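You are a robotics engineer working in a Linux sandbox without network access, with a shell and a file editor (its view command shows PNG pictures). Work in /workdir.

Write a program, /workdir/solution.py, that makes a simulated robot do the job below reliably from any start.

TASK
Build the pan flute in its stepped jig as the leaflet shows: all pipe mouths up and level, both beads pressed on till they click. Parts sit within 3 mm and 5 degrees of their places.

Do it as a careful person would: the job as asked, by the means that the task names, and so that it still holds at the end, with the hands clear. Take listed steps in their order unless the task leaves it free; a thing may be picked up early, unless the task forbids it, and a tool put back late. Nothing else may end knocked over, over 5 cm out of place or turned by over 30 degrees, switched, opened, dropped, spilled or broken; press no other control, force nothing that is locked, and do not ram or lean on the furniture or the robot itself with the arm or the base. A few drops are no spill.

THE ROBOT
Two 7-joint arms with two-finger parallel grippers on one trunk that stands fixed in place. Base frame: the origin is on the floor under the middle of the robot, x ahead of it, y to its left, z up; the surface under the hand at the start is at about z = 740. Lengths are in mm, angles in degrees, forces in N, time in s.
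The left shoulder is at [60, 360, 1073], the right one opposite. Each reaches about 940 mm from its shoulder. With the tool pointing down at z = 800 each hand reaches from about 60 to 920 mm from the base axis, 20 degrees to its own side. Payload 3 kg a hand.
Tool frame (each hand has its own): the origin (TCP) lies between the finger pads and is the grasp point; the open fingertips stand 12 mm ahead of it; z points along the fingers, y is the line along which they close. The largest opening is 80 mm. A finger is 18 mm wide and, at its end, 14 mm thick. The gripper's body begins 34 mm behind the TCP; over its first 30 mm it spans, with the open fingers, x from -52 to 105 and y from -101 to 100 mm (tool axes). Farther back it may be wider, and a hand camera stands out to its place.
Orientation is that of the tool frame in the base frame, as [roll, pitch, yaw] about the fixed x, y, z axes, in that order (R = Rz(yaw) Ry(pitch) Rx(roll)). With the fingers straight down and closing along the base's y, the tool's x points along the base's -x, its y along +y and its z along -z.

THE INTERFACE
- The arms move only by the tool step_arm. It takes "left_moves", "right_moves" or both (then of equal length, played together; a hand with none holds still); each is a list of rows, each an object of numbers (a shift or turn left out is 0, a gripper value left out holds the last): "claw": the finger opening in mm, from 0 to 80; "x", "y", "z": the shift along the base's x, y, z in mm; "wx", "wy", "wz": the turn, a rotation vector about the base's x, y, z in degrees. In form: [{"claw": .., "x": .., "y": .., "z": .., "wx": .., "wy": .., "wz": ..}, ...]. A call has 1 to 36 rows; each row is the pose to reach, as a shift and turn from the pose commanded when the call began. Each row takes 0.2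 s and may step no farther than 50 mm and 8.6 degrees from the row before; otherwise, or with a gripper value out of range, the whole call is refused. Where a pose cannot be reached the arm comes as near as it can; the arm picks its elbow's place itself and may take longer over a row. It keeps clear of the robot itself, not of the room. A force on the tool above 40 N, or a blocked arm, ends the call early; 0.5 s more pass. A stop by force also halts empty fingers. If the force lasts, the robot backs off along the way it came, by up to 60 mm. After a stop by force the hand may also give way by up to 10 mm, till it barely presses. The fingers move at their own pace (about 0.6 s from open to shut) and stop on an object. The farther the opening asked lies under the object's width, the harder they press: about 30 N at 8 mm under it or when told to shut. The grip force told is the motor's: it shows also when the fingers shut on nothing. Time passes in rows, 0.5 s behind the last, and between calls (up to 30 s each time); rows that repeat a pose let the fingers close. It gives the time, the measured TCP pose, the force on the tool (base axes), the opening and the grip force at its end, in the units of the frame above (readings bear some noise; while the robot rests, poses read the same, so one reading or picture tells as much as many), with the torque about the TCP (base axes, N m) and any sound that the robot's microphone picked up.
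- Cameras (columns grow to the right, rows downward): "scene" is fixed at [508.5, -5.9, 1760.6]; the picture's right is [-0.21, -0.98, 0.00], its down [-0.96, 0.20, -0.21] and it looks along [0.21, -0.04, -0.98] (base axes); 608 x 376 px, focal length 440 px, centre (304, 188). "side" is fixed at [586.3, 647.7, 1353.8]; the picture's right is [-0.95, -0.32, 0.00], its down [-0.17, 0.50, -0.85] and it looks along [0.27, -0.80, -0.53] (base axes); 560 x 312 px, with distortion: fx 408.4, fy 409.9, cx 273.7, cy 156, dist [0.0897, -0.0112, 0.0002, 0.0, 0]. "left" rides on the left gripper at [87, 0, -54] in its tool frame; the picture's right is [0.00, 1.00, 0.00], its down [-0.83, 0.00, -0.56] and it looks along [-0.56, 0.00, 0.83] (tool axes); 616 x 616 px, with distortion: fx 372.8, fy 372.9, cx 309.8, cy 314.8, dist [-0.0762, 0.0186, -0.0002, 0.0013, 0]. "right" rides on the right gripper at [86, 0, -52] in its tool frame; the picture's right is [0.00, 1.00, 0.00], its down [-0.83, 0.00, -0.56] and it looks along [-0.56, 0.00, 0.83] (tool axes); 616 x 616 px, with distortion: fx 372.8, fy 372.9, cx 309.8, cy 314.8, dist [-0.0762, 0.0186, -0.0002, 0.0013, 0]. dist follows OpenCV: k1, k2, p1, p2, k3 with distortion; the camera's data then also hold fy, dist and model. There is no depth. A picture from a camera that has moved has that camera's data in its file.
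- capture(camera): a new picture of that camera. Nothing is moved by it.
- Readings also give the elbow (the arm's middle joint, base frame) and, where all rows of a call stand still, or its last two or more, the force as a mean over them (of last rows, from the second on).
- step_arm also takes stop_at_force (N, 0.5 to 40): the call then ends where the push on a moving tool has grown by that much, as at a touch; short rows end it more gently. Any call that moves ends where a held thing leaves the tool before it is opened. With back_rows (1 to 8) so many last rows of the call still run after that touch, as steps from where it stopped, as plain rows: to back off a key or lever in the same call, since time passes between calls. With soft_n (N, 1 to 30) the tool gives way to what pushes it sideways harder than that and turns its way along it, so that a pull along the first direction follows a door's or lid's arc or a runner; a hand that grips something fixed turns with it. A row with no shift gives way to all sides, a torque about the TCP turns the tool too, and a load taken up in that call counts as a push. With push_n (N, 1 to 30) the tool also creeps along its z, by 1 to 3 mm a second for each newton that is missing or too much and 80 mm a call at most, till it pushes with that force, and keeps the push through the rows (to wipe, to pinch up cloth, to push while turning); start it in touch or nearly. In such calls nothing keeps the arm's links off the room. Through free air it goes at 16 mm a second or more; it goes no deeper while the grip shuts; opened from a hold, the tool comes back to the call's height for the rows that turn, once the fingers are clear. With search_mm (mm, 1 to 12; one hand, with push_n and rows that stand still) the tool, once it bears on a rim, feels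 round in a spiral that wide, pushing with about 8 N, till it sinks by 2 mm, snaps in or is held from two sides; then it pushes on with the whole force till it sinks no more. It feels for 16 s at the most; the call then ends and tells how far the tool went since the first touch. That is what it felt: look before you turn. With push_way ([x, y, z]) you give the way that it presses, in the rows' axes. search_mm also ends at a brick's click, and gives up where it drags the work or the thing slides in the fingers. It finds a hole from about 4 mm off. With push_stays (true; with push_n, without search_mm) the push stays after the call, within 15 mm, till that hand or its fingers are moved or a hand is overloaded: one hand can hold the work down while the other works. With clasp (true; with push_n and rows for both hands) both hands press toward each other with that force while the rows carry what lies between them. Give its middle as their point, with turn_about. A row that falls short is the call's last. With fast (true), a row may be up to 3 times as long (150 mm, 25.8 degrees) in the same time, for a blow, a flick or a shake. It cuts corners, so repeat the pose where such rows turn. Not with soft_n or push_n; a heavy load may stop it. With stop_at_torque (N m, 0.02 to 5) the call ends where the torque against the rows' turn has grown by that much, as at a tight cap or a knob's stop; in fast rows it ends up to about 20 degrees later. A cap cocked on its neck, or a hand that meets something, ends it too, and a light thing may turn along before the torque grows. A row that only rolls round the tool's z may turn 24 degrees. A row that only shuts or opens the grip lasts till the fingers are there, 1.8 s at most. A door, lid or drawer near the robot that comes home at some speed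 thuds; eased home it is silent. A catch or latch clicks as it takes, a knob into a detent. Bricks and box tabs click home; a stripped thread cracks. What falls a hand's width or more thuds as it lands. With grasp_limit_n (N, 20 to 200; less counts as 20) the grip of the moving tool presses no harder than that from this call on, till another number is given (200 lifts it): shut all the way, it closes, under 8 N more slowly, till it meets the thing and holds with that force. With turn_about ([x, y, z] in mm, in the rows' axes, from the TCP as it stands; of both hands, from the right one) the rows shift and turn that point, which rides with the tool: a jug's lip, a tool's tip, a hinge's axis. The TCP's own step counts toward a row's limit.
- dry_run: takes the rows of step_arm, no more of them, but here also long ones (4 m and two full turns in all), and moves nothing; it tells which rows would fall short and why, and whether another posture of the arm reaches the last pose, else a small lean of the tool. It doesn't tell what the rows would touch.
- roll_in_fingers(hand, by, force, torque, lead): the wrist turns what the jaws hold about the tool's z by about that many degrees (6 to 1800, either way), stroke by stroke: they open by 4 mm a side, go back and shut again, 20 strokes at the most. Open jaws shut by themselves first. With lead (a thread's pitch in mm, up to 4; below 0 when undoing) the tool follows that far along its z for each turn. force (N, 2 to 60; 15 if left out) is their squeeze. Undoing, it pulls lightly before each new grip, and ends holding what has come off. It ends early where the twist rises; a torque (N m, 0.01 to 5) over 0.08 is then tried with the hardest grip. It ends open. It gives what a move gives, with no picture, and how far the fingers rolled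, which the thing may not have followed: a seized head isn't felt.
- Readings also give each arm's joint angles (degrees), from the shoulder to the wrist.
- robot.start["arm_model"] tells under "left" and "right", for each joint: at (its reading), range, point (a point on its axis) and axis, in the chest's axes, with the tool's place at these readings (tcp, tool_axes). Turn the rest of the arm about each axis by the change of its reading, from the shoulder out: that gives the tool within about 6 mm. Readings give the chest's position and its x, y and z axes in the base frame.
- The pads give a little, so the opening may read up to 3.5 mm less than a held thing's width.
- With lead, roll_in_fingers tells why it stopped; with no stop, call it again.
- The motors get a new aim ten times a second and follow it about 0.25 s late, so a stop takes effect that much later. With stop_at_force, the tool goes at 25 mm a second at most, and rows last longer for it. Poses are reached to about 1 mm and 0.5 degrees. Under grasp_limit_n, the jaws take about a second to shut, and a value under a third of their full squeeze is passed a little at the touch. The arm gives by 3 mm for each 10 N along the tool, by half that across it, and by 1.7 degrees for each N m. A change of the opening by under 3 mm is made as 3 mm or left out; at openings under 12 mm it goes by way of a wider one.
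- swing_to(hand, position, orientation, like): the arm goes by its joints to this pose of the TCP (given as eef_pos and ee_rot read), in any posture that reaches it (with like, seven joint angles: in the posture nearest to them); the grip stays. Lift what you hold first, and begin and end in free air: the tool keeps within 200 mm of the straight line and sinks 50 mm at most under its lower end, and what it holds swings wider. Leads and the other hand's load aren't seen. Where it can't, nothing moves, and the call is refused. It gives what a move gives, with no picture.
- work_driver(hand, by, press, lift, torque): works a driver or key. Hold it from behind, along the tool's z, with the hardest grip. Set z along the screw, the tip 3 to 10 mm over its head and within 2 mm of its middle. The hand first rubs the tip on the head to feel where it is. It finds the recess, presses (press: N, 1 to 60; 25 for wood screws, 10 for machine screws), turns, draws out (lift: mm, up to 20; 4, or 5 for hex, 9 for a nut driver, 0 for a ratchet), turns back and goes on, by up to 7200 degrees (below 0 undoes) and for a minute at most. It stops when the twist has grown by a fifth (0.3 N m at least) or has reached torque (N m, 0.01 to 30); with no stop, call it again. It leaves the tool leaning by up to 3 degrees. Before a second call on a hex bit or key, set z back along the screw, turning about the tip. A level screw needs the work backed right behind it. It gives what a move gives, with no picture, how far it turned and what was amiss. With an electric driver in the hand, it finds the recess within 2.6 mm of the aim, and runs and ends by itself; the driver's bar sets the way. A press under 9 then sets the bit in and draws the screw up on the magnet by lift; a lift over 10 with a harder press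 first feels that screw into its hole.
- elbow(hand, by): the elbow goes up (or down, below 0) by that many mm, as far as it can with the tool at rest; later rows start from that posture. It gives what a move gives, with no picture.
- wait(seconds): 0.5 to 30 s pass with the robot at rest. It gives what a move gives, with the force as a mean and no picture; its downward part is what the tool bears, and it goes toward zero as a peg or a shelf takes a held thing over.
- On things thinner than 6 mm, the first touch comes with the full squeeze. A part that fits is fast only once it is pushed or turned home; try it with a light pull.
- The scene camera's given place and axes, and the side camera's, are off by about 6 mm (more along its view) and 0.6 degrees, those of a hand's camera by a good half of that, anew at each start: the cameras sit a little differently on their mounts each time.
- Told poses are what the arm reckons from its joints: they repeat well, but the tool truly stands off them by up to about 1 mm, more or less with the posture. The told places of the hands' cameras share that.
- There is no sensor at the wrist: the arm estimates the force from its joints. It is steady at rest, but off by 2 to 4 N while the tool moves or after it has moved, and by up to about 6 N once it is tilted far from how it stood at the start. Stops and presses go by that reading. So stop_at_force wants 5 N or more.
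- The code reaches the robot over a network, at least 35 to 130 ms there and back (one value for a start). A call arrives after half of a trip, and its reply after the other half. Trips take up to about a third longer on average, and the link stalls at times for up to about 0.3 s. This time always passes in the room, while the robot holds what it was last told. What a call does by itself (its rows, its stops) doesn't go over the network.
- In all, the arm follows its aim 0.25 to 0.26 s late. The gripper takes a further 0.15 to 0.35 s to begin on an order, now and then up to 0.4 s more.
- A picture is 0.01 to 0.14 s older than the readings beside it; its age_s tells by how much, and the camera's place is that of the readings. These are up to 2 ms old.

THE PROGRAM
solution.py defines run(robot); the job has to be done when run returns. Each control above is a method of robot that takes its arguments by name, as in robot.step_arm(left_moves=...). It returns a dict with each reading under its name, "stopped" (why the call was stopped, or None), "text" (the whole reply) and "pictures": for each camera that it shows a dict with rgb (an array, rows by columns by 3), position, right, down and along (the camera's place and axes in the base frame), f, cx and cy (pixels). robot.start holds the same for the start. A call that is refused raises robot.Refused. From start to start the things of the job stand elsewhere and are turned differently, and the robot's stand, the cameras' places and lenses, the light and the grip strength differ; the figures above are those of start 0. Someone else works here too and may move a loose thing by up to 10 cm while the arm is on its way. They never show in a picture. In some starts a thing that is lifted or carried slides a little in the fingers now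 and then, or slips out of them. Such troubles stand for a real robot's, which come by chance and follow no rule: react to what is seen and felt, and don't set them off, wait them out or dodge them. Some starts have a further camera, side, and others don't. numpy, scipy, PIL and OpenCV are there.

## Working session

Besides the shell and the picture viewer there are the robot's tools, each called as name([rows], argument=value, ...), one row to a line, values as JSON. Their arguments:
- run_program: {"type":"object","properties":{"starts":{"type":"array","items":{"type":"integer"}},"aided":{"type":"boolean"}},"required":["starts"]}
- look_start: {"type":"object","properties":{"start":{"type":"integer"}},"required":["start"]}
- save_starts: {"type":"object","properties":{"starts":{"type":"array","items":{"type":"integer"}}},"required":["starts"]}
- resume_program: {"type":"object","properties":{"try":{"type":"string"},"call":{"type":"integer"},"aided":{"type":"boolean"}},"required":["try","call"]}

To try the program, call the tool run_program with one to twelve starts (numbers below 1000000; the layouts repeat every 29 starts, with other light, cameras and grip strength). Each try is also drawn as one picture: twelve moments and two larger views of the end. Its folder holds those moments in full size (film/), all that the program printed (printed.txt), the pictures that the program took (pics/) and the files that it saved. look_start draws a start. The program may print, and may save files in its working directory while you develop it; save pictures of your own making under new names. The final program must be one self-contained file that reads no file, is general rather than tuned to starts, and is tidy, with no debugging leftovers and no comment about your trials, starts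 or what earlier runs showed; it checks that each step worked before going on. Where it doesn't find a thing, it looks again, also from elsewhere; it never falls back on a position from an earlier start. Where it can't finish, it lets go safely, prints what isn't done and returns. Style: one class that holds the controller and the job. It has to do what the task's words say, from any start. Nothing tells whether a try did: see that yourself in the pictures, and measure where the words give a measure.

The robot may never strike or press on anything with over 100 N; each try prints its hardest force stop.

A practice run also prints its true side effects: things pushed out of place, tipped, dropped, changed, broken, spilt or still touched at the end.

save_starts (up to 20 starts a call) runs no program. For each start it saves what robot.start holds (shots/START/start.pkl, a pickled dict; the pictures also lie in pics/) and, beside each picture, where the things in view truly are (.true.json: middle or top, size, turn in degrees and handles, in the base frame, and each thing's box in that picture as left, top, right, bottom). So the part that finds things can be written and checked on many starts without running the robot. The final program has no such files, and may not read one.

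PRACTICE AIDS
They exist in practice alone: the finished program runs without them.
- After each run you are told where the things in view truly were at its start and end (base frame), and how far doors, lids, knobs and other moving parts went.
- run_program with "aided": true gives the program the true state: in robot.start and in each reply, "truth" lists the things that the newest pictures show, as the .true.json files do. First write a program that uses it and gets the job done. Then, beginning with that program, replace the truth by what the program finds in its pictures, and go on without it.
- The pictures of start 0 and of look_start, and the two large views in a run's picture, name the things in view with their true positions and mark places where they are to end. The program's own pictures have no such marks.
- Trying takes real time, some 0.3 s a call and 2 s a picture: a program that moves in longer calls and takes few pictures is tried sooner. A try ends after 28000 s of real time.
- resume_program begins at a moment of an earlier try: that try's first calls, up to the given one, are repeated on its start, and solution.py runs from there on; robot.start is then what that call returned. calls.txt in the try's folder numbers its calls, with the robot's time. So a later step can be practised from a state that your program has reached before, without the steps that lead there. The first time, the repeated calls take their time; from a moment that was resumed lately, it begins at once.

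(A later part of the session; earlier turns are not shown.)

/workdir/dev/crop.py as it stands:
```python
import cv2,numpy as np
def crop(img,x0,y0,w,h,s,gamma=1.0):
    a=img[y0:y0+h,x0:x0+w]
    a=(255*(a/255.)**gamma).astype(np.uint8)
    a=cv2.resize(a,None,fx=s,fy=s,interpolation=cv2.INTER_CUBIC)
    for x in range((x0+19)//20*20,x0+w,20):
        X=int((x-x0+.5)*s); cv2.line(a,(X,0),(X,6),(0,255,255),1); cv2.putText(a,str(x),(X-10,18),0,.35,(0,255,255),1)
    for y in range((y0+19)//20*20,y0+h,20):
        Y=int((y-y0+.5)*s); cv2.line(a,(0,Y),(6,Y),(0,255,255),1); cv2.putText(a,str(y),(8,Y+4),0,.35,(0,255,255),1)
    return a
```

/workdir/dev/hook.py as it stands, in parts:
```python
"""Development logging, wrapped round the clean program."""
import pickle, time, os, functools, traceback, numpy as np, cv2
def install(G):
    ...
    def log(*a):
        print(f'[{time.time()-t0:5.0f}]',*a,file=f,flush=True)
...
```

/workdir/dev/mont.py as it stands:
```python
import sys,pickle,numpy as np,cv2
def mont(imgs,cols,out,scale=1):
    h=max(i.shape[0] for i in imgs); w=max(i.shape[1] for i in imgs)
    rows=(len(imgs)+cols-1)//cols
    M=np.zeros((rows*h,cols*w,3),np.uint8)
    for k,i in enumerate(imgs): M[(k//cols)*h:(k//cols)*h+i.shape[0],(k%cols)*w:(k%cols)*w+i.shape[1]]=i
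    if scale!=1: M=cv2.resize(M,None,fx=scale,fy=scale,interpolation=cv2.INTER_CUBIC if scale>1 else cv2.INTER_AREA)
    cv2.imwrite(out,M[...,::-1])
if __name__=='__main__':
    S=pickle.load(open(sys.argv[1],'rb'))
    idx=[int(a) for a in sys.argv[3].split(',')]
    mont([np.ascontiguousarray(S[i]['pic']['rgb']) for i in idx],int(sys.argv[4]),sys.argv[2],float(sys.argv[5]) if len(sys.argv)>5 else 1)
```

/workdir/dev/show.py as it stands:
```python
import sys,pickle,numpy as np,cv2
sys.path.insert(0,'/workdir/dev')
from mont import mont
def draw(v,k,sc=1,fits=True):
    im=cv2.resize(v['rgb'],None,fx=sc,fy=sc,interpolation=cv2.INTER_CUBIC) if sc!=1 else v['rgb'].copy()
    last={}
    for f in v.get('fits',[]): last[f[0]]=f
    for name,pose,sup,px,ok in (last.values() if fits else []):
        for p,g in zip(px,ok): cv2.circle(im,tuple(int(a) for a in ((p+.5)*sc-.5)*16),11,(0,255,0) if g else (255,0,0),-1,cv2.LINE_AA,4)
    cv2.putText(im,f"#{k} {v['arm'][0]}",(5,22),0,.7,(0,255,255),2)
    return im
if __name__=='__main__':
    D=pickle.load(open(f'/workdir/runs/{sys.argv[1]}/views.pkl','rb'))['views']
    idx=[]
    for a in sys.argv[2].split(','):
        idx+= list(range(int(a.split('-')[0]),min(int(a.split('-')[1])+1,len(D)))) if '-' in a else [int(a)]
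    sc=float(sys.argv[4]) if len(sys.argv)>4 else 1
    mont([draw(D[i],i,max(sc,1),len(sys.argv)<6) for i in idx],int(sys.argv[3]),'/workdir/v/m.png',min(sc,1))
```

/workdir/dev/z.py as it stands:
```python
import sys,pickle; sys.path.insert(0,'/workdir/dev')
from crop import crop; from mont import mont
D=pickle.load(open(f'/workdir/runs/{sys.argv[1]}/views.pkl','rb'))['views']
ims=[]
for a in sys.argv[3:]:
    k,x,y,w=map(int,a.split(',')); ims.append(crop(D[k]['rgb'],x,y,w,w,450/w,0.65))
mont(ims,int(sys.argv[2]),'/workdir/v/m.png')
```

View /workdir/v/m.png

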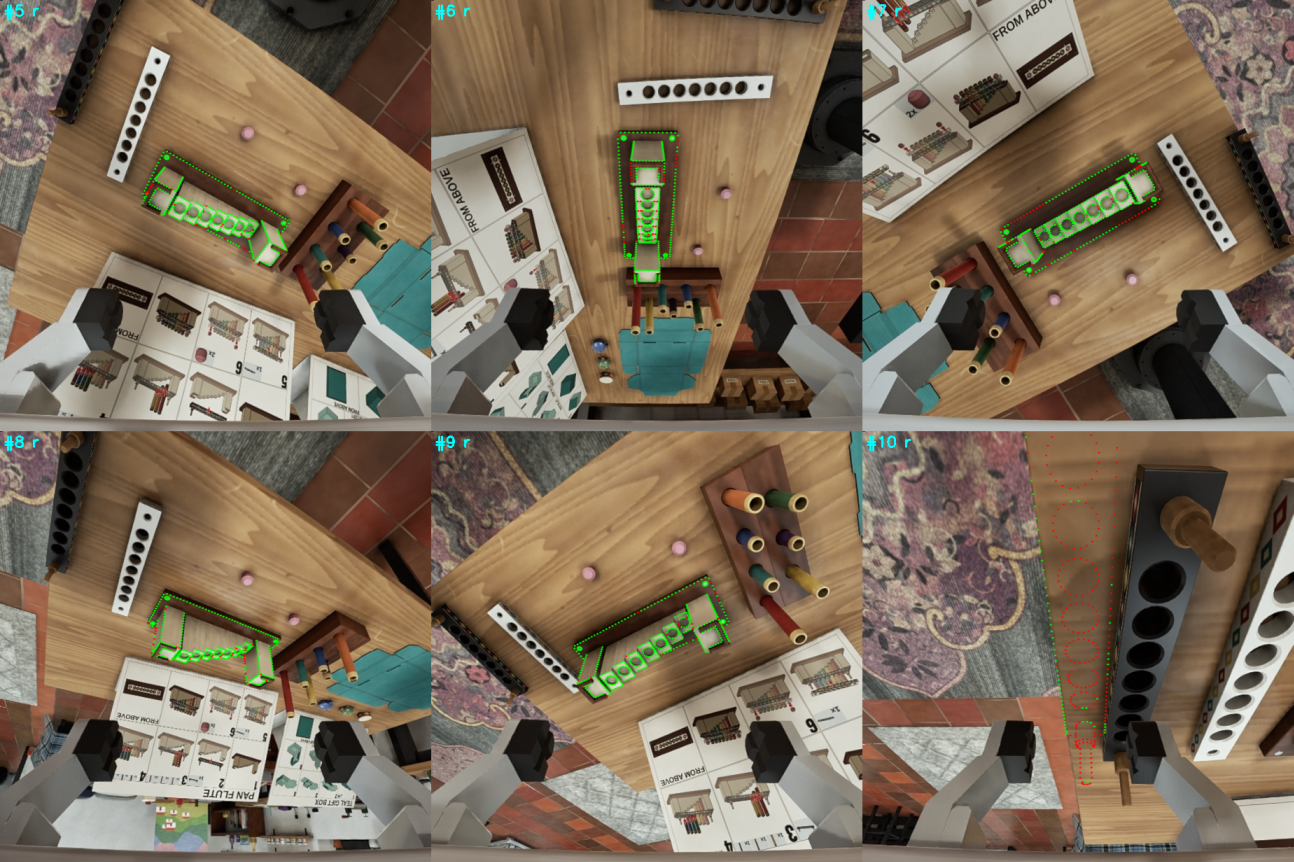

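```bash
cd /workdir; python dev/z.py 017_start107 3 10,400,30,216 10,380,220,216 13,150,150,300 14,150,150,300 17,150,150,300 18,150,150,300; ls v | head -80 | tr '\n' ' '
```

```text
a.png b.png c.png lay.png m.png m1.png n.png scenes0.png scenes1.png 
```

View /workdir/v/m.png

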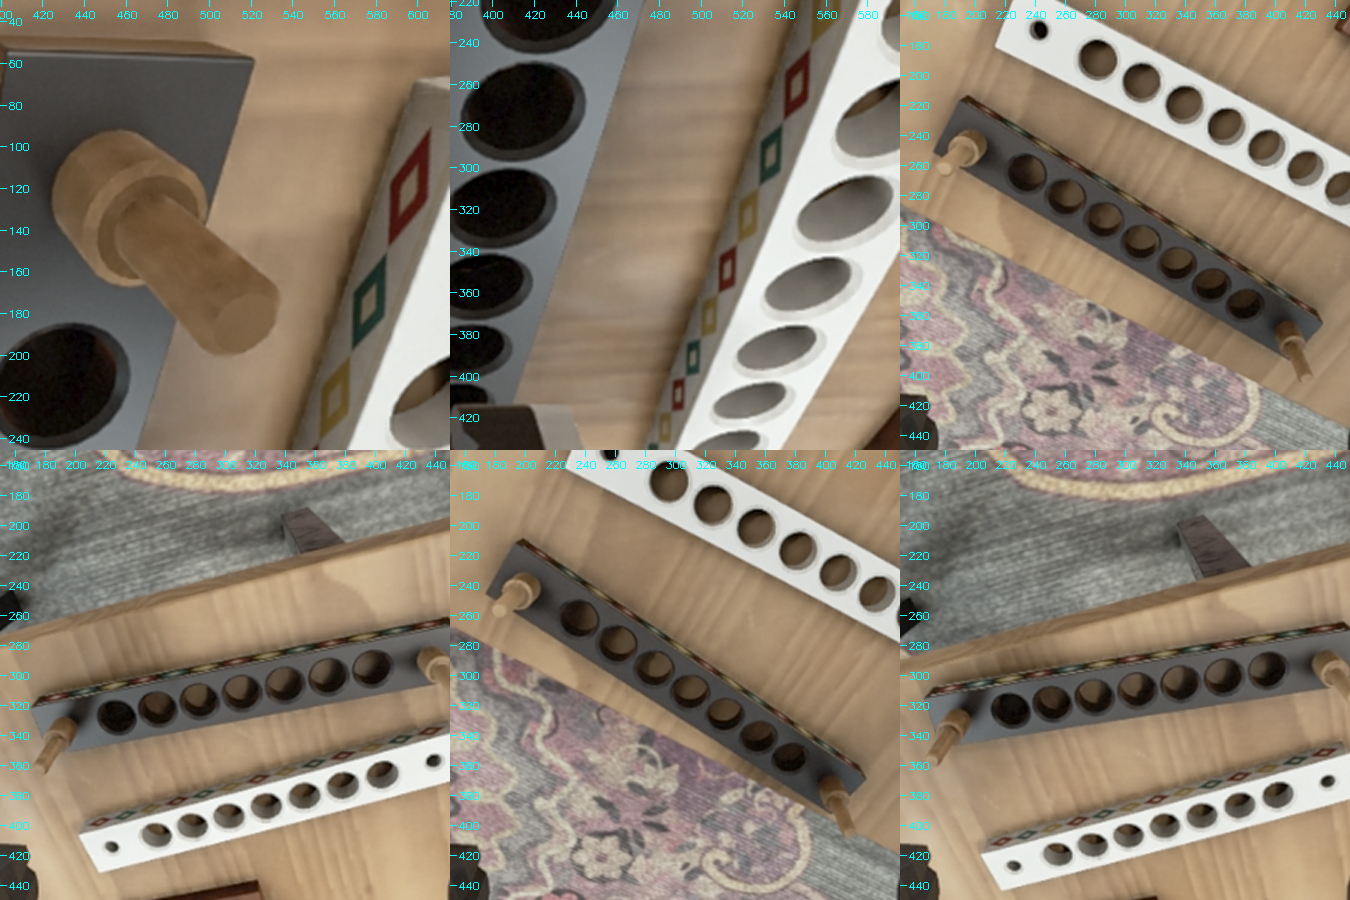

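```bash
cd /workdir; cat > dev/lg.sh <<'E'
# lg.sh RUN pattern [n] [width] : log from the pattern on
sed -n "/$2/,\$p" /workdir/runs/$1/log.txt | grep -v "^\[ *[0-9]*\] \(confirm\|inspect\|sight_jig\|use\|above_seat\|CHECKPOINT\|view_of\|release\|check_seat\)" | grep -v "${5:-zzzz}" | sed -E 's/q \[[^]]*\]//; s/^\[ *[0-9]+\] //; s/namespace.*//; s/ +/ /g; s/claw=None //; s/stop_at_force/saf/' | cut -c1-${4:-200} | head -${3:-40}
E
sed -i "s/^import pickle, time/import numpy as np; np.set_printoptions(suppress=True)\nimport pickle, time/" dev/hook.py
sh dev/lg.sh 017_start104 "install second bead" 400 170 "travel\|play . n=[0-9][0-9]\| fit .* sup 0.[0-5]" | head -150
```

```text
install second bead
fetch second bead
plan second bead [765.5 -48.5 877.3] 22
plan -> 
pick second bead 
park right
calibrate left
 look #75
 fit jig [75] sup 0.82 n 307 at [ 761.3 -134.5 746. ] -89.8 d [-2.45 -3.74 5.03 0.27 -0.62 0.08] 0.0s
 play l n=5 claw=80 t=301.8 at [ 621.8 -98.4 1084.2] err [ 0.7 -0.1 -0.7 0. 0.1 -0.1] F [0.4, 2.7, 0.9] gap 80.1 0.0 
 look #76
 fit jig [76] sup 0.78 n 281 at [ 764.7 -137.3 740.2] -90.0 d [ 0.39 -0.16 -0.8 0.11 -0.25 -0.14] 0.0s
 look #77
 fit jig [77] sup 0.79 n 212 at [ 764.4 -136.2 741.8] -90.2 d [-0.76 -0.58 0.83 -0.09 -0.39 -0.26] 0.0s
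 look #78
 fit jig [78] sup 0.85 n 254 at [ 766.4 -134.9 742.3] -89.7 d [-2.03 1.83 1.35 0.12 -0.28 0.26] 0.0s
 play l n=9 claw=80 t=313.4 at [ 765.1 47. 1039.8] err [-0.3 0.2 -0.4 -0.3 0.1 0.3] F [-0.5, 2.1, 0.0] gap 80.1 0.0 
 look #79
 fit jig [79] sup 0.90 n 237 at [ 764.7 -138. 741.5] -89.9 d [ 0.87 -0.33 0.6 0.19 -0.01 0.03] 0.0s
calibrate -> [#75,#76,#77,#78,#79] 20.6s
 look #80
pick RAISED the second bead is not where it was
fetch RAISED the second bead is not where it was
TROUBLE the second bead is not where it was
 play l n=5 t=320.0 at [807.5 127. 865.5] err [-0.5 0.2 -0.1 -0.2 -0.1 -0. ] F [-0.3, 2.1, 0.0] gap 27.5 0.0 
seek second bead
 look #81
 look #82
spot second bead [#81,#82] [808.6 127.6 740. ] 240 3.0 True
 fit second bead [81, 82] sup 0.76 n 140 at [808.9 125.1 743.3] 0.0 d [-2.52 -2.4 3.28 -0.37 1.43 0.05] 0.0s
 fit second bead [81, 82] sup 0.60 n 97 at [808.6 126.1 757.1] 0.1 d [-2.62 -1.93 0.16 -3.53 -2.74 -0.03] 0.0s
spot -> True 1.9s
 look #83
 look #84
spot second bead [#83,#84,#82] [809.1 125.2 751.1] 24 2.0 True
spot -> True 2.2s
fetch second bead
plan second bead [765.4 -48.6 877.3] 22
plan -> 
pick second bead 
park right
 play l n=6 claw=28 t=343.9 at [812.5 128.8 816.6] err [ 0.4 0.3 -0.4 -0.1 -0.3 -0. ] F [-0.1, 1.3, 1.0] gap 28.2 0.1 
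 look #85
pick RAISED the second bead is not where it was
fetch RAISED the second bead is not where it was
TROUBLE the second bead is not where it was
 play l n=5 t=345.6 at [811.8 128.2 871.8] err [-0.3 -0.3 0.2 -0.1 -0.3 -0. ] F [0.7, 1.1, -1.1] gap 28.2 0.1 
seek second bead
 look #86
 look #87
spot second bead [#86,#87] [808.8 126.8 740. ] 240 3.0 True
 fit second bead [86, 87] sup 0.76 n 141 at [809.6 125.2 743.4] 0.1 d [-2.17 -1.54 3.45 -0.34 0.43 0.06] 0.0s
 fit second bead [86, 87] sup 0.68 n 90 at [809.6 124.9 755.7] 0.1 d [-1.62 -2.35 -1.24 -3.06 -3.98 -0.03] 0.0s
 fit second bead [86, 87] sup 0.74 n 141 at [809.5 125.7 744.7] 0.0 d [ 0.62 -1.2 -7.27 0.92 -0.21 0.05] 0.0s
spot -> True 1.9s
 look #88
 look #89
spot second bead [#88,#89,#87] [809.6 125.3 751.3] 24 2.0 True
spot -> True 2.3s
fetch second bead
plan second bead [765.4 -48.6 877.3] 22
plan -> 
pick second bead 
park right
 play l n=5 claw=28 t=369.0 at [811.4 127.2 814.6] err [ 0.1 -0.7 -0.7 -0. 0. -0.1] F [-0.4, 0.9, 0.5] gap 28.2 0.1 
 look #90
 fit second bead [90] sup 0.67 n 42 at [810.5 126.9 744.1] -0.9 d [ 1.15 -0.09 -0.12 -0.06 0. -0.93] 0.0s
 play l n=1 t=369.8 at [812.6 127.2 805.8] err [ 0.1 -0.5 0.6 0.1 0. -0.2] F [0.3, 0.9, 1.7] gap 28.2 0.1 
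 play l n=9 {'saf': 8} t=372.2 at [812.2 127.7 760.4] err [-0.3 -0. 0.2 0.1 0. -0.1] F [0.2, 1.6, 1.9] gap 28.2 0.0 
 look #91
 play l n=3 claw=0 t=373.8 at [812.2 127.7 760.3] err [-0.3 -0. 0.1 0.1 0. -0.1] F [0.0, 1.6, 2.0] gap 17.2 26.3 
 play l n=5 t=375.4 at [811.9 127.7 814.6] err [-0.6 -0. -0.7 0.1 0. -0.1] F [-0.8, 2.1, 0.1] gap 17.2 25.8 
 look #92
 fit second bead [92] sup 0.81 n 43 at [814.4 130. 794. ] -0.7 d [-5.25 -0.57 5.65 0.08 3.82 -0.07] 0.0s
seat left
 look #93
 fit second bead [93] sup 0.82 n 43 at [733.1 -48.9 906. ] -99.7 d [-0.02 0.04 0. 0.03 0.09 -0.01] 0.0s
 fit second bead [93] sup 0.82 n 43 at [733.1 -48.9 905.9] -99.7 d [-0.06 0.05 0.03 0.06 0.21 -0.02] 0.0s
 fit whole [93] sup 0.64 n 513 at [ 765.8 -135.8 741. ] -90.0 d [-1.42 0.75 -0.06 0.17 -0.06 -0.09] 0.1s
 play l n=4 t=382.1 at [764.3 -44.8 923.6] err [-0.5 1. -0.1 0.1 -0.1 -0.3] F [-1.3, 1.1, 0.4] gap 17.2 26.5 
 look #94
 fit second bead [94] sup 0.81 n 43 at [765.7 -48.3 903. ] -100.3 d [-0.12 0.03 0.09 0.06 -0.03 -0.02] 0.0s
 fit second bead [94] sup 0.79 n 43 at [765.9 -48.5 902.9] -100.3 d [-0.38 0.05 0.28 0.05 0.06 -0.02] 0.0s
 play l n=1 t=383.0 at [765.1 -51.7 917.9] err [ 0. 0.5 0.7 0.1 -0.3 -0.2] F [-0.4, 2.4, -0.4] gap 17.2 25.8 
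 play l n=6 {'saf': 16} t=385.0 at [765.5 -52. 905.4] err [ 0.4 0.2 11.2 0.2 -0.2 -0.2] F [0.3, 2.6, 2.0] gap 17.2 26.0 {'stopped in row 6 (left hand)': "the force on the
 look #95
 fit second bead [95] sup 0.80 n 43 at [766.7 -55.3 885. ] -100.3 d [-0.18 -0.04 -0.16 -0. 0.67 0. ] 0.0s
 fit second bead [95] sup 0.79 n 42 at [766.8 -55.2 884.8] -100.3 d [-0.53 -0.05 0.02 -0.24 1.88 0.06] 0.0s
press_home left second bead 1
 play l n=4 {'push_n': 18, 'push_way': [0, 0, -1]} t=386.5 at [765.8 -52. 905.2] err [ 0.3 0. -0.2 -0.2 -0.5 0.1] F [-2.8, 3.5, 16.9] gap 17.2 26.4 
 play l n=4 {'push_n': 24, 'push_way': [0, 0, -1]} t=387.8 at [766.5 -52.6 904.9] err [ 0.7 -0.6 -0.3 -0.6 0.1 0. ] F [-3.2, 4.2, 23.0] gap 17.2 26.0 
 play l n=4 {'push_n': 30, 'push_way': [0, 0, -1]} t=389.2 at [766.5 -53.5 904.8] err [ 0. -0.9 -0.1 -0.3 -0.1 -0.2] F [-7.7, 4.9, 32.0] gap 17.2 26.2 
 play l n=3 claw=28 t=391.7 at [767.4 -54. 905.4] err [ 0.9 -0.5 0.6 -0.1 0. -0. ] F [0.8, 0.6, 1.6] gap 28.2 0.0 
 play l n=5 t=393.3 at [764.9 -52.2 938.9] err [ -1.6 1.3 -21.5 0.6 0.9 0.4] F [1.0, 2.4, -0.4] gap 28.2 0.0 
 look #96
seek second bead
 play l n=6 claw=80 t=395.3 at [739.8 45.6 997.7] err [ 0.4 0.3 -0.1 0.3 -0.2 -0.1] F [1.1, 0.6, -0.7] gap 80.1 0.0 
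 look #97
 look #98
spot second bead [#97,#98] [766.4 -55.4 740. ] 240 3.0 True
 fit second bead [97, 98] sup 0.65 n 104 at [768.6 -55.9 894.1] 0.0 d [-3.9 -0.66 -0.87 -1.2 0.54 0.02] 0.0s
 fit second bead [97, 98] sup 0.75 n 122 at [766.9 -48.5 884.9] 11.9 d [-3.89 -0.7 -1.49 -7.52 -0.02 11.92] 0.0s
 fit second bead [97, 98] sup 0.72 n 121 at [766.8 -48.4 884.9] 12.4 d [ -3.92 -0.64 -1.47 -6.77 -3.01 -11.67] 0.0s
 fit second bead [97, 98] sup 0.81 n 67 at [ 764.9 -222.8 876.8] 0.0 d [ 7.64 -2.48 -1.24 -0.06 0.75 0.01] 0.0s
 fit second bead [97, 98] sup 0.63 n 83 at [ 767.6 -229.9 884.6] -151.9 d [ 6.49 -2.57 -2.96 -0.73 -0.19 16.06] 0.0s
spot -> True 4.6s
 look #99
 look #100
spot second bead [#99,#100,#98] [768.5 -56.1 885.9] 24 2.0 True
spot -> False 1.3s
 look #101
 play l n=5 claw=80 t=421.8 at [ 786.4 -55.8 1019.3] err [ 0. -0.4 -0.4 -0.3 -0.3 -0. ] F [0.6, 3.5, -1.2] gap 80.1 0.0 
 look #102
spot second bead [#97,#98,#101,#102] [766.4 -55.4 740. ] 240 3.0 True
 fit second bead [97, 98, 101, 102] sup 0.63 n 217 at [ 763.3 -220.9 878.8] 0.1 d [ 5.7 -0.55 0.77 -0.18 -1.32 0.07] 0.0s
 fit second bead [97, 98, 101, 102] sup 0.61 n 139 at [ 767.9 -215.3 886. ] -39.7 d [ 5.52 -1.01 -1.86 2.16 -2.36 8.35] 0.0s
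spot -> True 3.6s
 look #103
 play l n=7 claw=80 t=432.2 at [ 711.2 -192.4 960.7] err [ 0.1 -0.5 -0.2 -0. -0.2 0.2] F [0.4, 3.5, 1.7] gap 80.1 0.1 
 look #104
spot second bead [#103,#104,#102] [ 762.9 -221.4 885.6] 24 2.0 True
spot -> False 1.1s
 play l n=9 claw=80 t=436.0 at [ 675. 21.9 1115.7] err [ 0.3 0.2 0.7 0. -0.2 -0.2] F [0.7, -0.1, 0.2] gap 80.1 0.2 
 look #105
 play l n=9 claw=80 t=438.6 at [ 589. -89.6 1115.1] err [-0.3 -0.4 0.1 0.2 0. -0.1] F [0.9, 3.1, 0.5] gap 80.1 0.1 
 look #106
spot second bead [#101,#102,#105,#106] [ 765.9 -136.8 741.4] 380 3.0 True
 fit second bead [101, 102, 105, 106] sup 0.60 n 41 at [ 662.7 -457.7 866.2] -0.0 d [ 2.01 -2.83 3.18 0.45 -1.01 0. ] 0.0s
 fit second bead [101, 102, 105, 106] sup 0.65 n 30 at [ 658.7 -450.7 858.2] 28.2 d [ 1.55 -2.78 2.84 -0.52 -0.27 4.21] 0.0s
 fit second bead [101, 102, 105, 106] sup 0.63 n 39 at [ 655.7 -457. 863.9] 88.1 d [ 0.88 -2.37 2.43 -0.14 -0.32 -7.93] 0.0s
 fit second bead [101, 102, 105, 106] sup 0.60 n 43 at [ 666.5 -460.9 864. ] -128.6 d [ 0.94 -2.27 2.42 0.04 -0.35 -8.58] 0.0s
spot -> True 10.3s
 look #107
 play l n=7 claw=80 t=455.6 at [ 711.1 -196.2 959.2] err [-0.6 -0.3 -0.4 0.2 -0.1 -0. ] F [1.8, 2.6, 0.7] gap 80.1 0.1 
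 look #108
spot second bead [#107,#108,#106] [ 763.5 -225.3 884.3] 24 2.0 True
 fit second bead [107, 108, 106] sup 0.60 n 159 at [ 764.4 -225.2 879. ] 0.0 d [3.05 3.85 1.03 1.58 0.79 0.02] 0.0s
 fit second bead [107, 108, 106] sup 0.61 n 85 at [ 764.2 -225.3 891.8] 0.0 d [ 2.71 4.04 -3.21 0. -0.44 0. ] 0.0s
spot -> False 1.1s
seek RAISED no clear way for the hand
TROUBLE no clear way for the hand
seek second bead
 look #109
 play l n=7 claw=80 t=461.9 at [ 661.8 -124.7 976.4] err [-0.5 -0.3 0.1 0.1 -0.1 -0.1] F [0.8, 2.5, 0.0] gap 80.1 0.0 
 look #110
spot second bead [#109,#110] [ 762.9 -224.9 740. ] 240 3.0 True
 fit second bead [109, 110] sup 0.60 n 118 at [765.5 -51.1 886.5] 13.2 d [-4.56 1.21 0.07 -6.92 -0.05 13.18] 0.0s
 fit second bead [109, 110] sup 0.64 n 25 at [ 823.7 -107. 783.8] 60.5 d [-4.33 -3. -0.85 1.19 1.39 12.55] 0.0s
 fit second bead [109, 110] sup 0.71 n 25 at [ 823.3 -107.7 783.8] 67.5 d [-4.28 -2.81 -0.88 0.62 1.98 -4.49] 0.0s
 fit second bead [109, 110] sup 0.67 n 15 at [ 838.1 -109.7 783.2] -88.4 d [-4.59 -1.99 -1.25 -0.04 -0.36 7.65] 0.0s
```

```bash
cd /workdir; python dev/show.py 017_start104 80,83,84,85,90,91,92,94,95,96,99,100 4 0.55; grep "mount" runs/017_start104/log.txt; sed -n '/look #80/,/look #81/p;/look #83/,/look #85/p' runs/017_start104/log.txt | grep fit | cut -c1-150
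```

```text
[  813] mount left [-1.19  4.7   7.16  0.53  0.01  0.26]
[  813] mount right [-1.62  0.27  2.95 -0.29 -0.38  0.14]
[  504]     fit second bead [80] sup 0.49 n 40 at [812.6 129.8 740.4] 0.0 d [ 3.93  2.25  0.5   0.03 -0.   -0.  ] 0.0s
[  526]     fit second bead [83, 84, 82] sup 0.52 n 198 at [808.8 126.8 744.7] 0.0 d [-4.02  1.33  4.68  2.14  1.99 -0.02] 0.0s
[  526]     fit second bead [83, 84, 82] sup 0.47 n 127 at [808.2 126.5 757.4] 0.2 d [-4.49  0.58  0.42 -5.5  -2.78  0.04] 0.0s
[  526]     fit second bead [83, 84, 82] sup 0.29 n 139 at [813.7 134.  749.1] -9.6 d [-0.74  1.05 -0.32  0.4   0.04 -9.57] 0.0s
[  527]     fit second bead [83, 84, 82] sup 0.27 n 143 at [808.9 133.3 751.7] 16.2 d [-1.96  0.58  2.28 -0.27 -0.13 -7.78] 0.0s
[  527]     fit second bead [83, 84, 82] sup 0.30 n 129 at [805.6 131.3 750.4] 35.3 d [ -3.02  -0.27   0.85   0.59   0.79 -12.72] 0.0s
[  527]     fit second bead [83, 84, 82] sup 0.24 n 139 at [804.5 129.1 749.9] 63.8 d [-1.54  0.47  0.03  0.97  2.91 -8.15] 0.0s
[  527]     fit second bead [83, 84, 82] sup 0.35 n 144 at [800.9 124.3 750.8] 94.1 d [-4.38 -0.3   1.59  0.2  -1.87 -1.89] 0.0s
[  527]     fit second bead [83, 84, 82] sup 0.31 n 159 at [803.7 122.  751. ] 118.4 d [-2.51  0.54  1.38 -0.83  1.43 -1.62] 0.0s
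[  527]     fit second bead [83, 84, 82] sup 0.31 n 168 at [805.7 120.  751.3] 142.7 d [-2.67  1.09  1.75 -1.02  0.74 -1.31] 0.0s
[  527]     fit second bead [83, 84, 82] sup 0.26 n 164 at [807.9 120.3 749.4] 151.5 d [ -1.47   2.     0.01  -0.15   0.01 -16.52] 0.0s
[  527]     fit second bead [83, 84, 82] sup 0.29 n 171 at [812.5 118.1 751.2] -172.9 d [-1.54  0.74  1.69 -0.83 -0.18 -4.91] 0.0s
[  527]     fit second bead [83, 84, 82] sup 0.26 n 164 at [815.8 120.9 749.7] -134.1 d [-2.92  1.17  0.1  -1.12 -0.79  9.95] 0.0s
[  527]     fit second bead [83, 84, 82] sup 0.34 n 170 at [817.1 122.  749.2] -122.6 d [-2.62  0.99 -0.66 -1.43 -2.52 -2.6 ] 0.0s
[  527]     fit second bead [83, 84, 82] sup 0.33 n 164 at [816.8 124.4 751.7] -96.2 d [-4.08  0.05  2.36  0.07  0.65 -0.21] 0.0s
[  527]     fit second bead [83, 84, 82] sup 0.35 n 150 at [817.1 128.6 751.7] -66.4 d [-3.2   0.22  1.83  1.21 -3.15  5.59] 0.0s
[  527]     fit second bead [83, 84, 82] sup 0.32 n 141 at [814.3 131.1 750. ] -34.8 d [-3.25 -0.53  0.41  0.69 -0.88 13.24] 0.0s
[  527]     fit second bead [83, 84, 82] sup 0.37 n 136 at [813.6 131.6 749. ] -30.4 d [-3.43 -0.39 -0.07 -2.46  0.99 -6.37] 0.0s
[  527]     fit second bead [83, 84, 82] sup 0.39 n 120 at [809.4 131.4 755.8] -2.6 d [-3.99  0.16  0.29 -0.12  0.13 -2.59] 0.0s
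[  527]     fit second bead [83, 84, 82] sup 0.35 n 108 at [809.  126.1 756.1] 8.4 d [ -3.25  -5.09   0.6   -0.35   0.78 -15.6 ] 0.0s
[  527]     fit second bead [83, 84, 82] sup 0.34 n 123 at [807.7 126.8 757.8] 25.4 d [ -2.87  -3.91   2.36  -1.44   0.19 -22.61] 0.0s
[  527]     fit second bead [83, 84, 82] sup 0.34 n 130 at [808.4 125.8 755.9] 60.2 d [  0.23  -2.32   0.1    0.27   2.83 -11.86] 0.0s
[  527]     fit second bead [83, 84, 82] sup 0.28 n 140 at [807.1 125.9 758.7] 95.0 d [-0.25  1.25  3.   -0.29  2.19 -0.99] 0.0s
[  527]     fit second bead [83, 84, 82] sup 0.30 n 149 at [808.  126.2 758. ] 110.1 d [ 0.38  2.94  2.19 -1.7   1.97 -9.87] 0.0s
[  527]     fit second bead [83, 84, 82] sup 0.24 n 136 at [806.8 120.7 752.8] 144.9 d [-2.83  0.41 -2.72 -0.32  0.3   0.95] 0.0s
[  527]     fit second bead [83, 84, 82] sup 0.30 n 140 at [808.2 118.7 759.5] 163.6 d [-3.13 -0.67  3.99  0.28 -0.28 -4.45] 0.0s
[  527]     fit second bead [83, 84, 82] sup 0.30 n 151 at [813.1 119.4 758.7] -166.7 d [-1.42  0.13  3.26  0.5   0.17  1.28] 0.0s
[  527]     fit second bead [83, 84, 82] sup 0.31 n 147 at [814.1 119.8 758.7] -156.8 d [ -1.41   0.24   3.38   1.63   0.35 -12.79] 0.0s
[  527]     fit second bead [83, 84, 82] sup 0.30 n 139 at [815.  121.7 756.3] -124.8 d [-3.03  0.01  0.81  0.49  0.35 -4.79] 0.0s
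[  527]     fit second bead [83, 84, 82] sup 0.34 n 149 at [818.9 126.7 759.3] -79.3 d [-0.15  0.32  3.94 -0.7   1.06 16.67] 0.0s
[  527]     fit second bead [83, 84, 82] sup 0.29 n 142 at [818.6 128.  758.7] -66.4 d [-0.07  0.31  3.22 -0.51  0.63  5.62] 0.0s
[  527]     fit second bead [83, 84, 82] sup 0.29 n 141 at [816.8 130.8 759.1] -51.9 d [-1.13  1.83  3.68 -0.79  1.16 -3.93] 0.0s
[  527]     fit second bead [83, 84, 82] sup 0.26 n 128 at [813.5 131.3 756.5] -28.9 d [-2.59  0.73  1.08 -1.18  0.82 -4.85] 0.0s
[  527]     fit second bead [83, 84, 82] sup 0.46 n 196 at [808.8 122.4 749.7] 0.2 d [-0.73 -1.99 -2.31 -5.94 -3.43  0.02] 0.0s
[  528]     fit second bead [83, 84, 82] sup 0.39 n 140 at [809.  124.8 768.7] 0.0 d [-0.12 -0.33 -0.32  0.7  -0.04  0.02] 0.0s
[  528]     fit second bead [83, 84, 82] sup 0.26 n 142 at [808.3 131.2 756.6] -2.5 d [-1.14 -1.86 -4.39 -2.89  0.07 -2.5 ] 0.0s
[  528]     fit second bead [83, 84, 82] sup 0.28 n 169 at [806.4 136.9 755.8] 14.0 d [-0.82  4.12 -5.95  2.3   0.92 -9.96] 0.0s
[  528]     fit second bead [83, 84, 82] sup 0.31 n 152 at [800.7 130.9 754. ] 64.2 d [-1.32  2.26 -7.48  0.53  0.46 16.24] 0.0s
[  528]     fit second bead [83, 84, 82] sup 0.27 n 140 at [799.6 125.2 757.2] 82.7 d [-1.77 -1.03 -4.48  0.5   1.76 10.65] 0.0s
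[  528]     fit second bead [83, 84, 82] sup 0.29 n 151 at [801.2 122.6 756.6] 96.7 d [-0.14 -1.63 -4.91 -0.04  0.37  0.66] 0.0s
[  528]     fit second bead [83, 84, 82] sup 0.31 n 153 at [801.3 122.4 756.4] 98.3 d [ -0.02  -1.69  -5.05  -0.34   0.44 -21.66] 0.0s
[  528]     fit second bead [83, 84, 82] sup 0.35 n 161 at [802.6 117.1 757.2] 139.8 d [-1.4  -2.13 -4.39 -0.76  0.56 -4.24] 0.0s
[  528]     fit second bead [83, 84, 82] sup 0.24 n 188 at [806.9 117.8 761.7] 166.5 d [-0.39  0.2   0.52  1.94 -0.42 -1.5 ] 0.0s
[  528]     fit second bead [83, 84, 82] sup 0.31 n 162 at [808.3 115.1 757.9] 179.3 d [ -0.68  -2.27  -3.85  -2.01  -0.51 -12.66] 0.0s
[  528]     fit second bead [83, 84, 82] sup 0.18 n 177 at [814.1 118.6 760.6] -144.2 d [ 0.4  -0.27 -0.91 -0.79 -0.58 -0.21] 0.0s
[  528]     fit second bead [83, 84, 82] sup 0.22 n 184 at [814.5 121.6 757.4] -113.4 d [-1.77 -0.44 -4.04 -0.12 -0.21  6.55] 0.0s
[  528]     fit second bead [83, 84, 82] sup 0.25 n 173 at [817.3 123.1 764.2] -89.5 d [ 0.37 -2.14  2.91  0.08  0.64  6.5 ] 0.0s
[  528]     fit second bead [83, 84, 82] sup 0.33 n 152 at [814.7 125.4 756.6] -75.5 d [-2.01 -1.79 -4.72 -0.3   0.93 -3.46] 0.0s
[  528]     fit second bead [83, 84, 82] sup 0.31 n 145 at [812.6 127.5 757.4] -53.7 d [-2.79 -2.32 -3.58 -2.05  2.31 -5.67] 0.0s
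[  528]     fit second bead [83, 84, 82] sup 0.26 n 144 at [814.4 127.6 761.6] -25.4 d [ 1.95 -4.64  0.09  0.31 -0.14 -1.36] 0.0s
[  528]     fit second bead [83, 84, 82] sup 0.31 n 164 at [808.6 135.  768.2] -7.4 d [-1.33  4.01  0.56  1.47  0.35 -7.44] 0.0s
[  528]     fit second bead [83, 84, 82] sup 0.29 n 167 at [808.7 134.4 770.2] 19.6 d [ 1.59  3.45  2.77 -0.94 -0.18 -4.42] 0.0s
[  528]     fit second bead [83, 84, 82] sup 0.35 n 151 at [803.5 134.3 762.3] 39.7 d [-1.81  4.43 -5.24 -0.45  0.13 -8.27] 0.0s
[  528]     fit second bead [83, 84, 82] sup 0.25 n 147 at [798.5 127.2 765.8] 73.0 d [-4.82  0.24 -1.7  -0.02 -0.22  1.02] 0.0s
[  528]     fit second bead [83, 84, 82] sup 0.29 n 142 at [804.5 123.8 766.3] 100.6 d [ 1.1  -0.3  -1.5  -0.01  2.47  4.58] 0.0s
[  528]     fit second bead [83, 84, 82] sup 0.24 n 144 at [804.7 121.9 766. ] 116.0 d [ 1.02 -0.63 -1.47  0.16 -0.66 -3.99] 0.0s
[  528]     fit second bead [83, 84, 82] sup 0.23 n 143 at [805.2 121.2 766.4] 124.4 d [  1.19  -0.62  -1.06  -0.12  -1.22 -19.64] 0.0s
[  528]     fit second bead [83, 84, 82] sup 0.31 n 139 at [807.  117.5 762.8] 166.5 d [-0.67 -1.93 -4.93 -1.47  0.23 -1.51] 0.0s
[  528]     fit second bead [83, 84, 82] sup 0.22 n 145 at [812.9 115.4 766.9] -162.9 d [ 1.99 -4.08 -0.6  -0.04  0.25  5.09] 0.0s
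[  528]     fit second bead [83, 84, 82] sup 0.22 n 160 at [816.1 118.9 770.1] -153.7 d [ 4.41 -0.89  2.52 -0.08 -0.65 -9.75] 0.0s
[  528]     fit second bead [83, 84, 82] sup 0.28 n 149 at [815.8 121.4 763.7] -114.9 d [ 1.17 -1.18 -3.64  0.49  1.37  5.1 ] 0.0s
[  528]     fit second bead [83, 84, 82] sup 0.30 n 152 at [817.2 122.7 764.4] -104.1 d [ 2.   -0.92 -2.79  0.72  2.81 -8.12] 0.0s
[  528]     fit second bead [83, 84, 82] sup 0.28 n 148 at [815.7 127.  765. ] -71.7 d [ 1.14 -0.01 -2.89  1.01 -3.15  0.33] 0.0s
[  528]     fit second bead [83, 84, 82] sup 0.24 n 161 at [810.9 133.  769.3] -33.8 d [-1.51  2.71  1.84 -1.15  0.05 14.21] 0.0s
[  528]     fit second bead [83, 84, 82] sup 0.28 n 156 at [808.9 133.2 767. ] -11.3 d [-1.39  1.74  0.07 -5.    1.14 12.63] 0.0s
```

View /workdir/v/m.png

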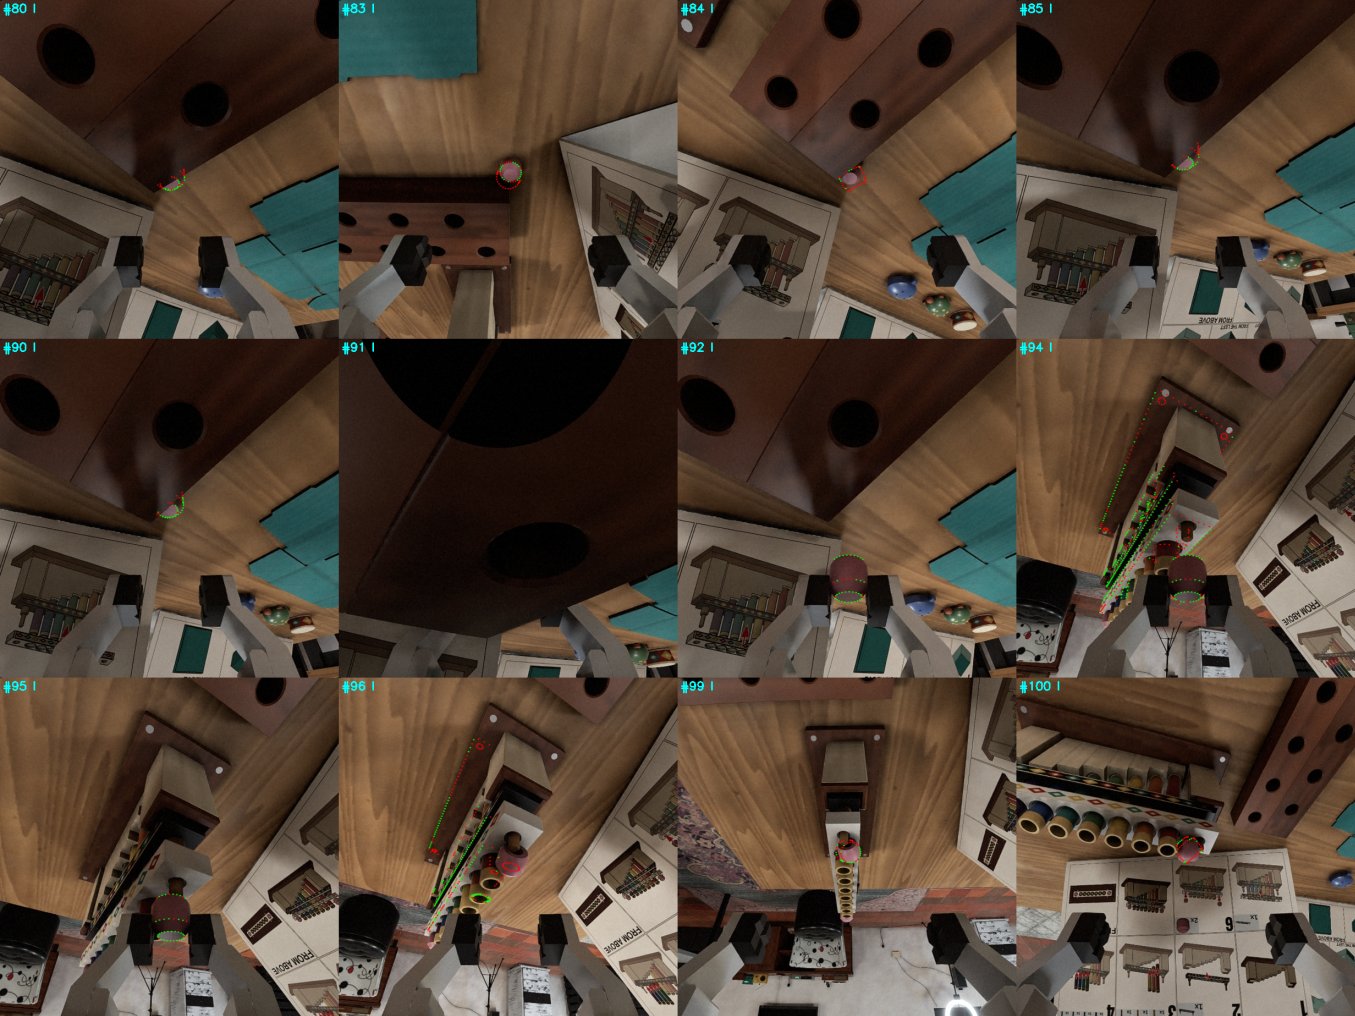

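```bash
cd /workdir; grep "fit whole" runs/017_start104/log.txt | cut -c12-140 | awk '{print}' | sed -E 's/ +/ /g' | tail -22; python dev/show.py 017_start104 93,94 2 1.1
```

```text
 fit whole [32] sup 0.78 n 381 at [ 765.6 -136.3 739.6] -89.7 d [ 0.43 -0.25 -0.66 0.02 -0.03 0.11] 0.0s
 fit whole [36] sup 0.71 n 516 at [ 765.6 -135.7 740.3] -89.8 d [-0.59 0.36 0.64 -0.17 0.01 -0.11] 0.1s
 fit whole [37] sup 0.78 n 468 at [ 766. -135.4 740.5] -89.7 d [-0.28 0.34 0.28 0.03 -0.01 0.09] 0.0s
 fit whole [39] sup 0.74 n 628 at [ 765.1 -135.1 739.8] -89.8 d [-0.14 -0.53 -0.69 -0.26 0.11 -0.08] 0.1s
 fit whole [43] sup 0.75 n 511 at [ 765.3 -135.5 740. ] -89.9 d [ 0.25 0.27 0.17 -0.03 -0.12 -0.1 ] 0.1s
 fit whole [44] sup 0.80 n 351 at [ 765.6 -135.5 739.8] -89.9 d [-0.02 0.18 -0.25 0.09 -0.02 0.01] 0.0s
 fit whole [46] sup 0.78 n 622 at [ 765.8 -135.7 739.6] -89.8 d [ 0.05 -0.05 -0.12 0.11 -0.07 0.05] 0.1s
 fit whole [50] sup 0.75 n 430 at [ 765.3 -135.7 740.2] -90.0 d [ 0.12 -0.26 0.52 -0.12 0.09 -0.14] 0.0s
 fit whole [51] sup 0.81 n 443 at [ 766.2 -135.7 740.9] -89.8 d [ 0.04 0.86 0.74 -0. 0.03 0.11] 0.0s
 fit whole [53] sup 0.80 n 725 at [ 765.4 -135.6 739.9] -89.9 d [-0.26 -0.66 -1.03 -0.06 -0.11 -0.02] 0.1s
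 fit whole [57] sup 0.78 n 440 at [ 765.2 -135.7 740. ] -89.9 d [ 0.28 -0.21 0.12 0.02 0.09 -0.02] 0.0s
 fit whole [58] sup 0.86 n 336 at [ 765.4 -135.8 740.5] -89.9 d [-0.02 0.22 0.49 -0.04 -0.04 -0.05] 0.0s
 fit whole [60] sup 0.84 n 747 at [ 765.3 -135.8 739.8] -89.9 d [ 0.04 -0.28 -0.74 0.09 -0.01 0.06] 0.1s
 fit whole [64] sup 0.71 n 422 at [ 765.3 -136. 740.5] -89.9 d [-0.08 0.04 0.75 -0.01 -0.19 0.01] 0.0s
 fit whole [65] sup 0.00 n 0 at [ 765.3 -136. 740.5] -89.9 d [ 0. -0. 0. 0. -0. 0.] 0.0s
 fit whole [67] sup 0.78 n 618 at [ 765. -136. 739.4] -89.8 d [ 0.16 -0.11 -1.06 -0.08 0.1 0.03] 0.1s
 fit whole [71] sup 0.77 n 687 at [ 764.6 -135.9 740.2] -89.8 d [-0.02 -0.3 0.76 -0.1 0.1 0.05] 0.1s
 fit whole [72] sup 0.77 n 373 at [ 765.2 -135.8 740.4] -89.8 d [0.28 0.5 0.17 0.06 0.24 0.01] 0.0s
 fit whole [74] sup 0.79 n 526 at [ 765. -137. 740.9] -89.9 d [ 1.24 -0.2 0.57 0.01 0.03 -0.13] 0.0s
 fit whole [93] sup 0.64 n 513 at [ 765.8 -135.8 741. ] -90.0 d [-1.42 0.75 -0.06 0.17 -0.06 -0.09] 0.1s
 fit whole [94] sup 0.57 n 414 at [ 765.9 -136.8 741.4] -90.1 d [ 0.8 0.19 0.43 -0.08 -0.11 -0.01] 0.0s
 fit whole [96] sup 0.53 n 263 at [ 763.7 -139.1 741.7] -89.9 d [ 2.02 -2.2 0.34 0.07 0. 0.13] 0.0s
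```

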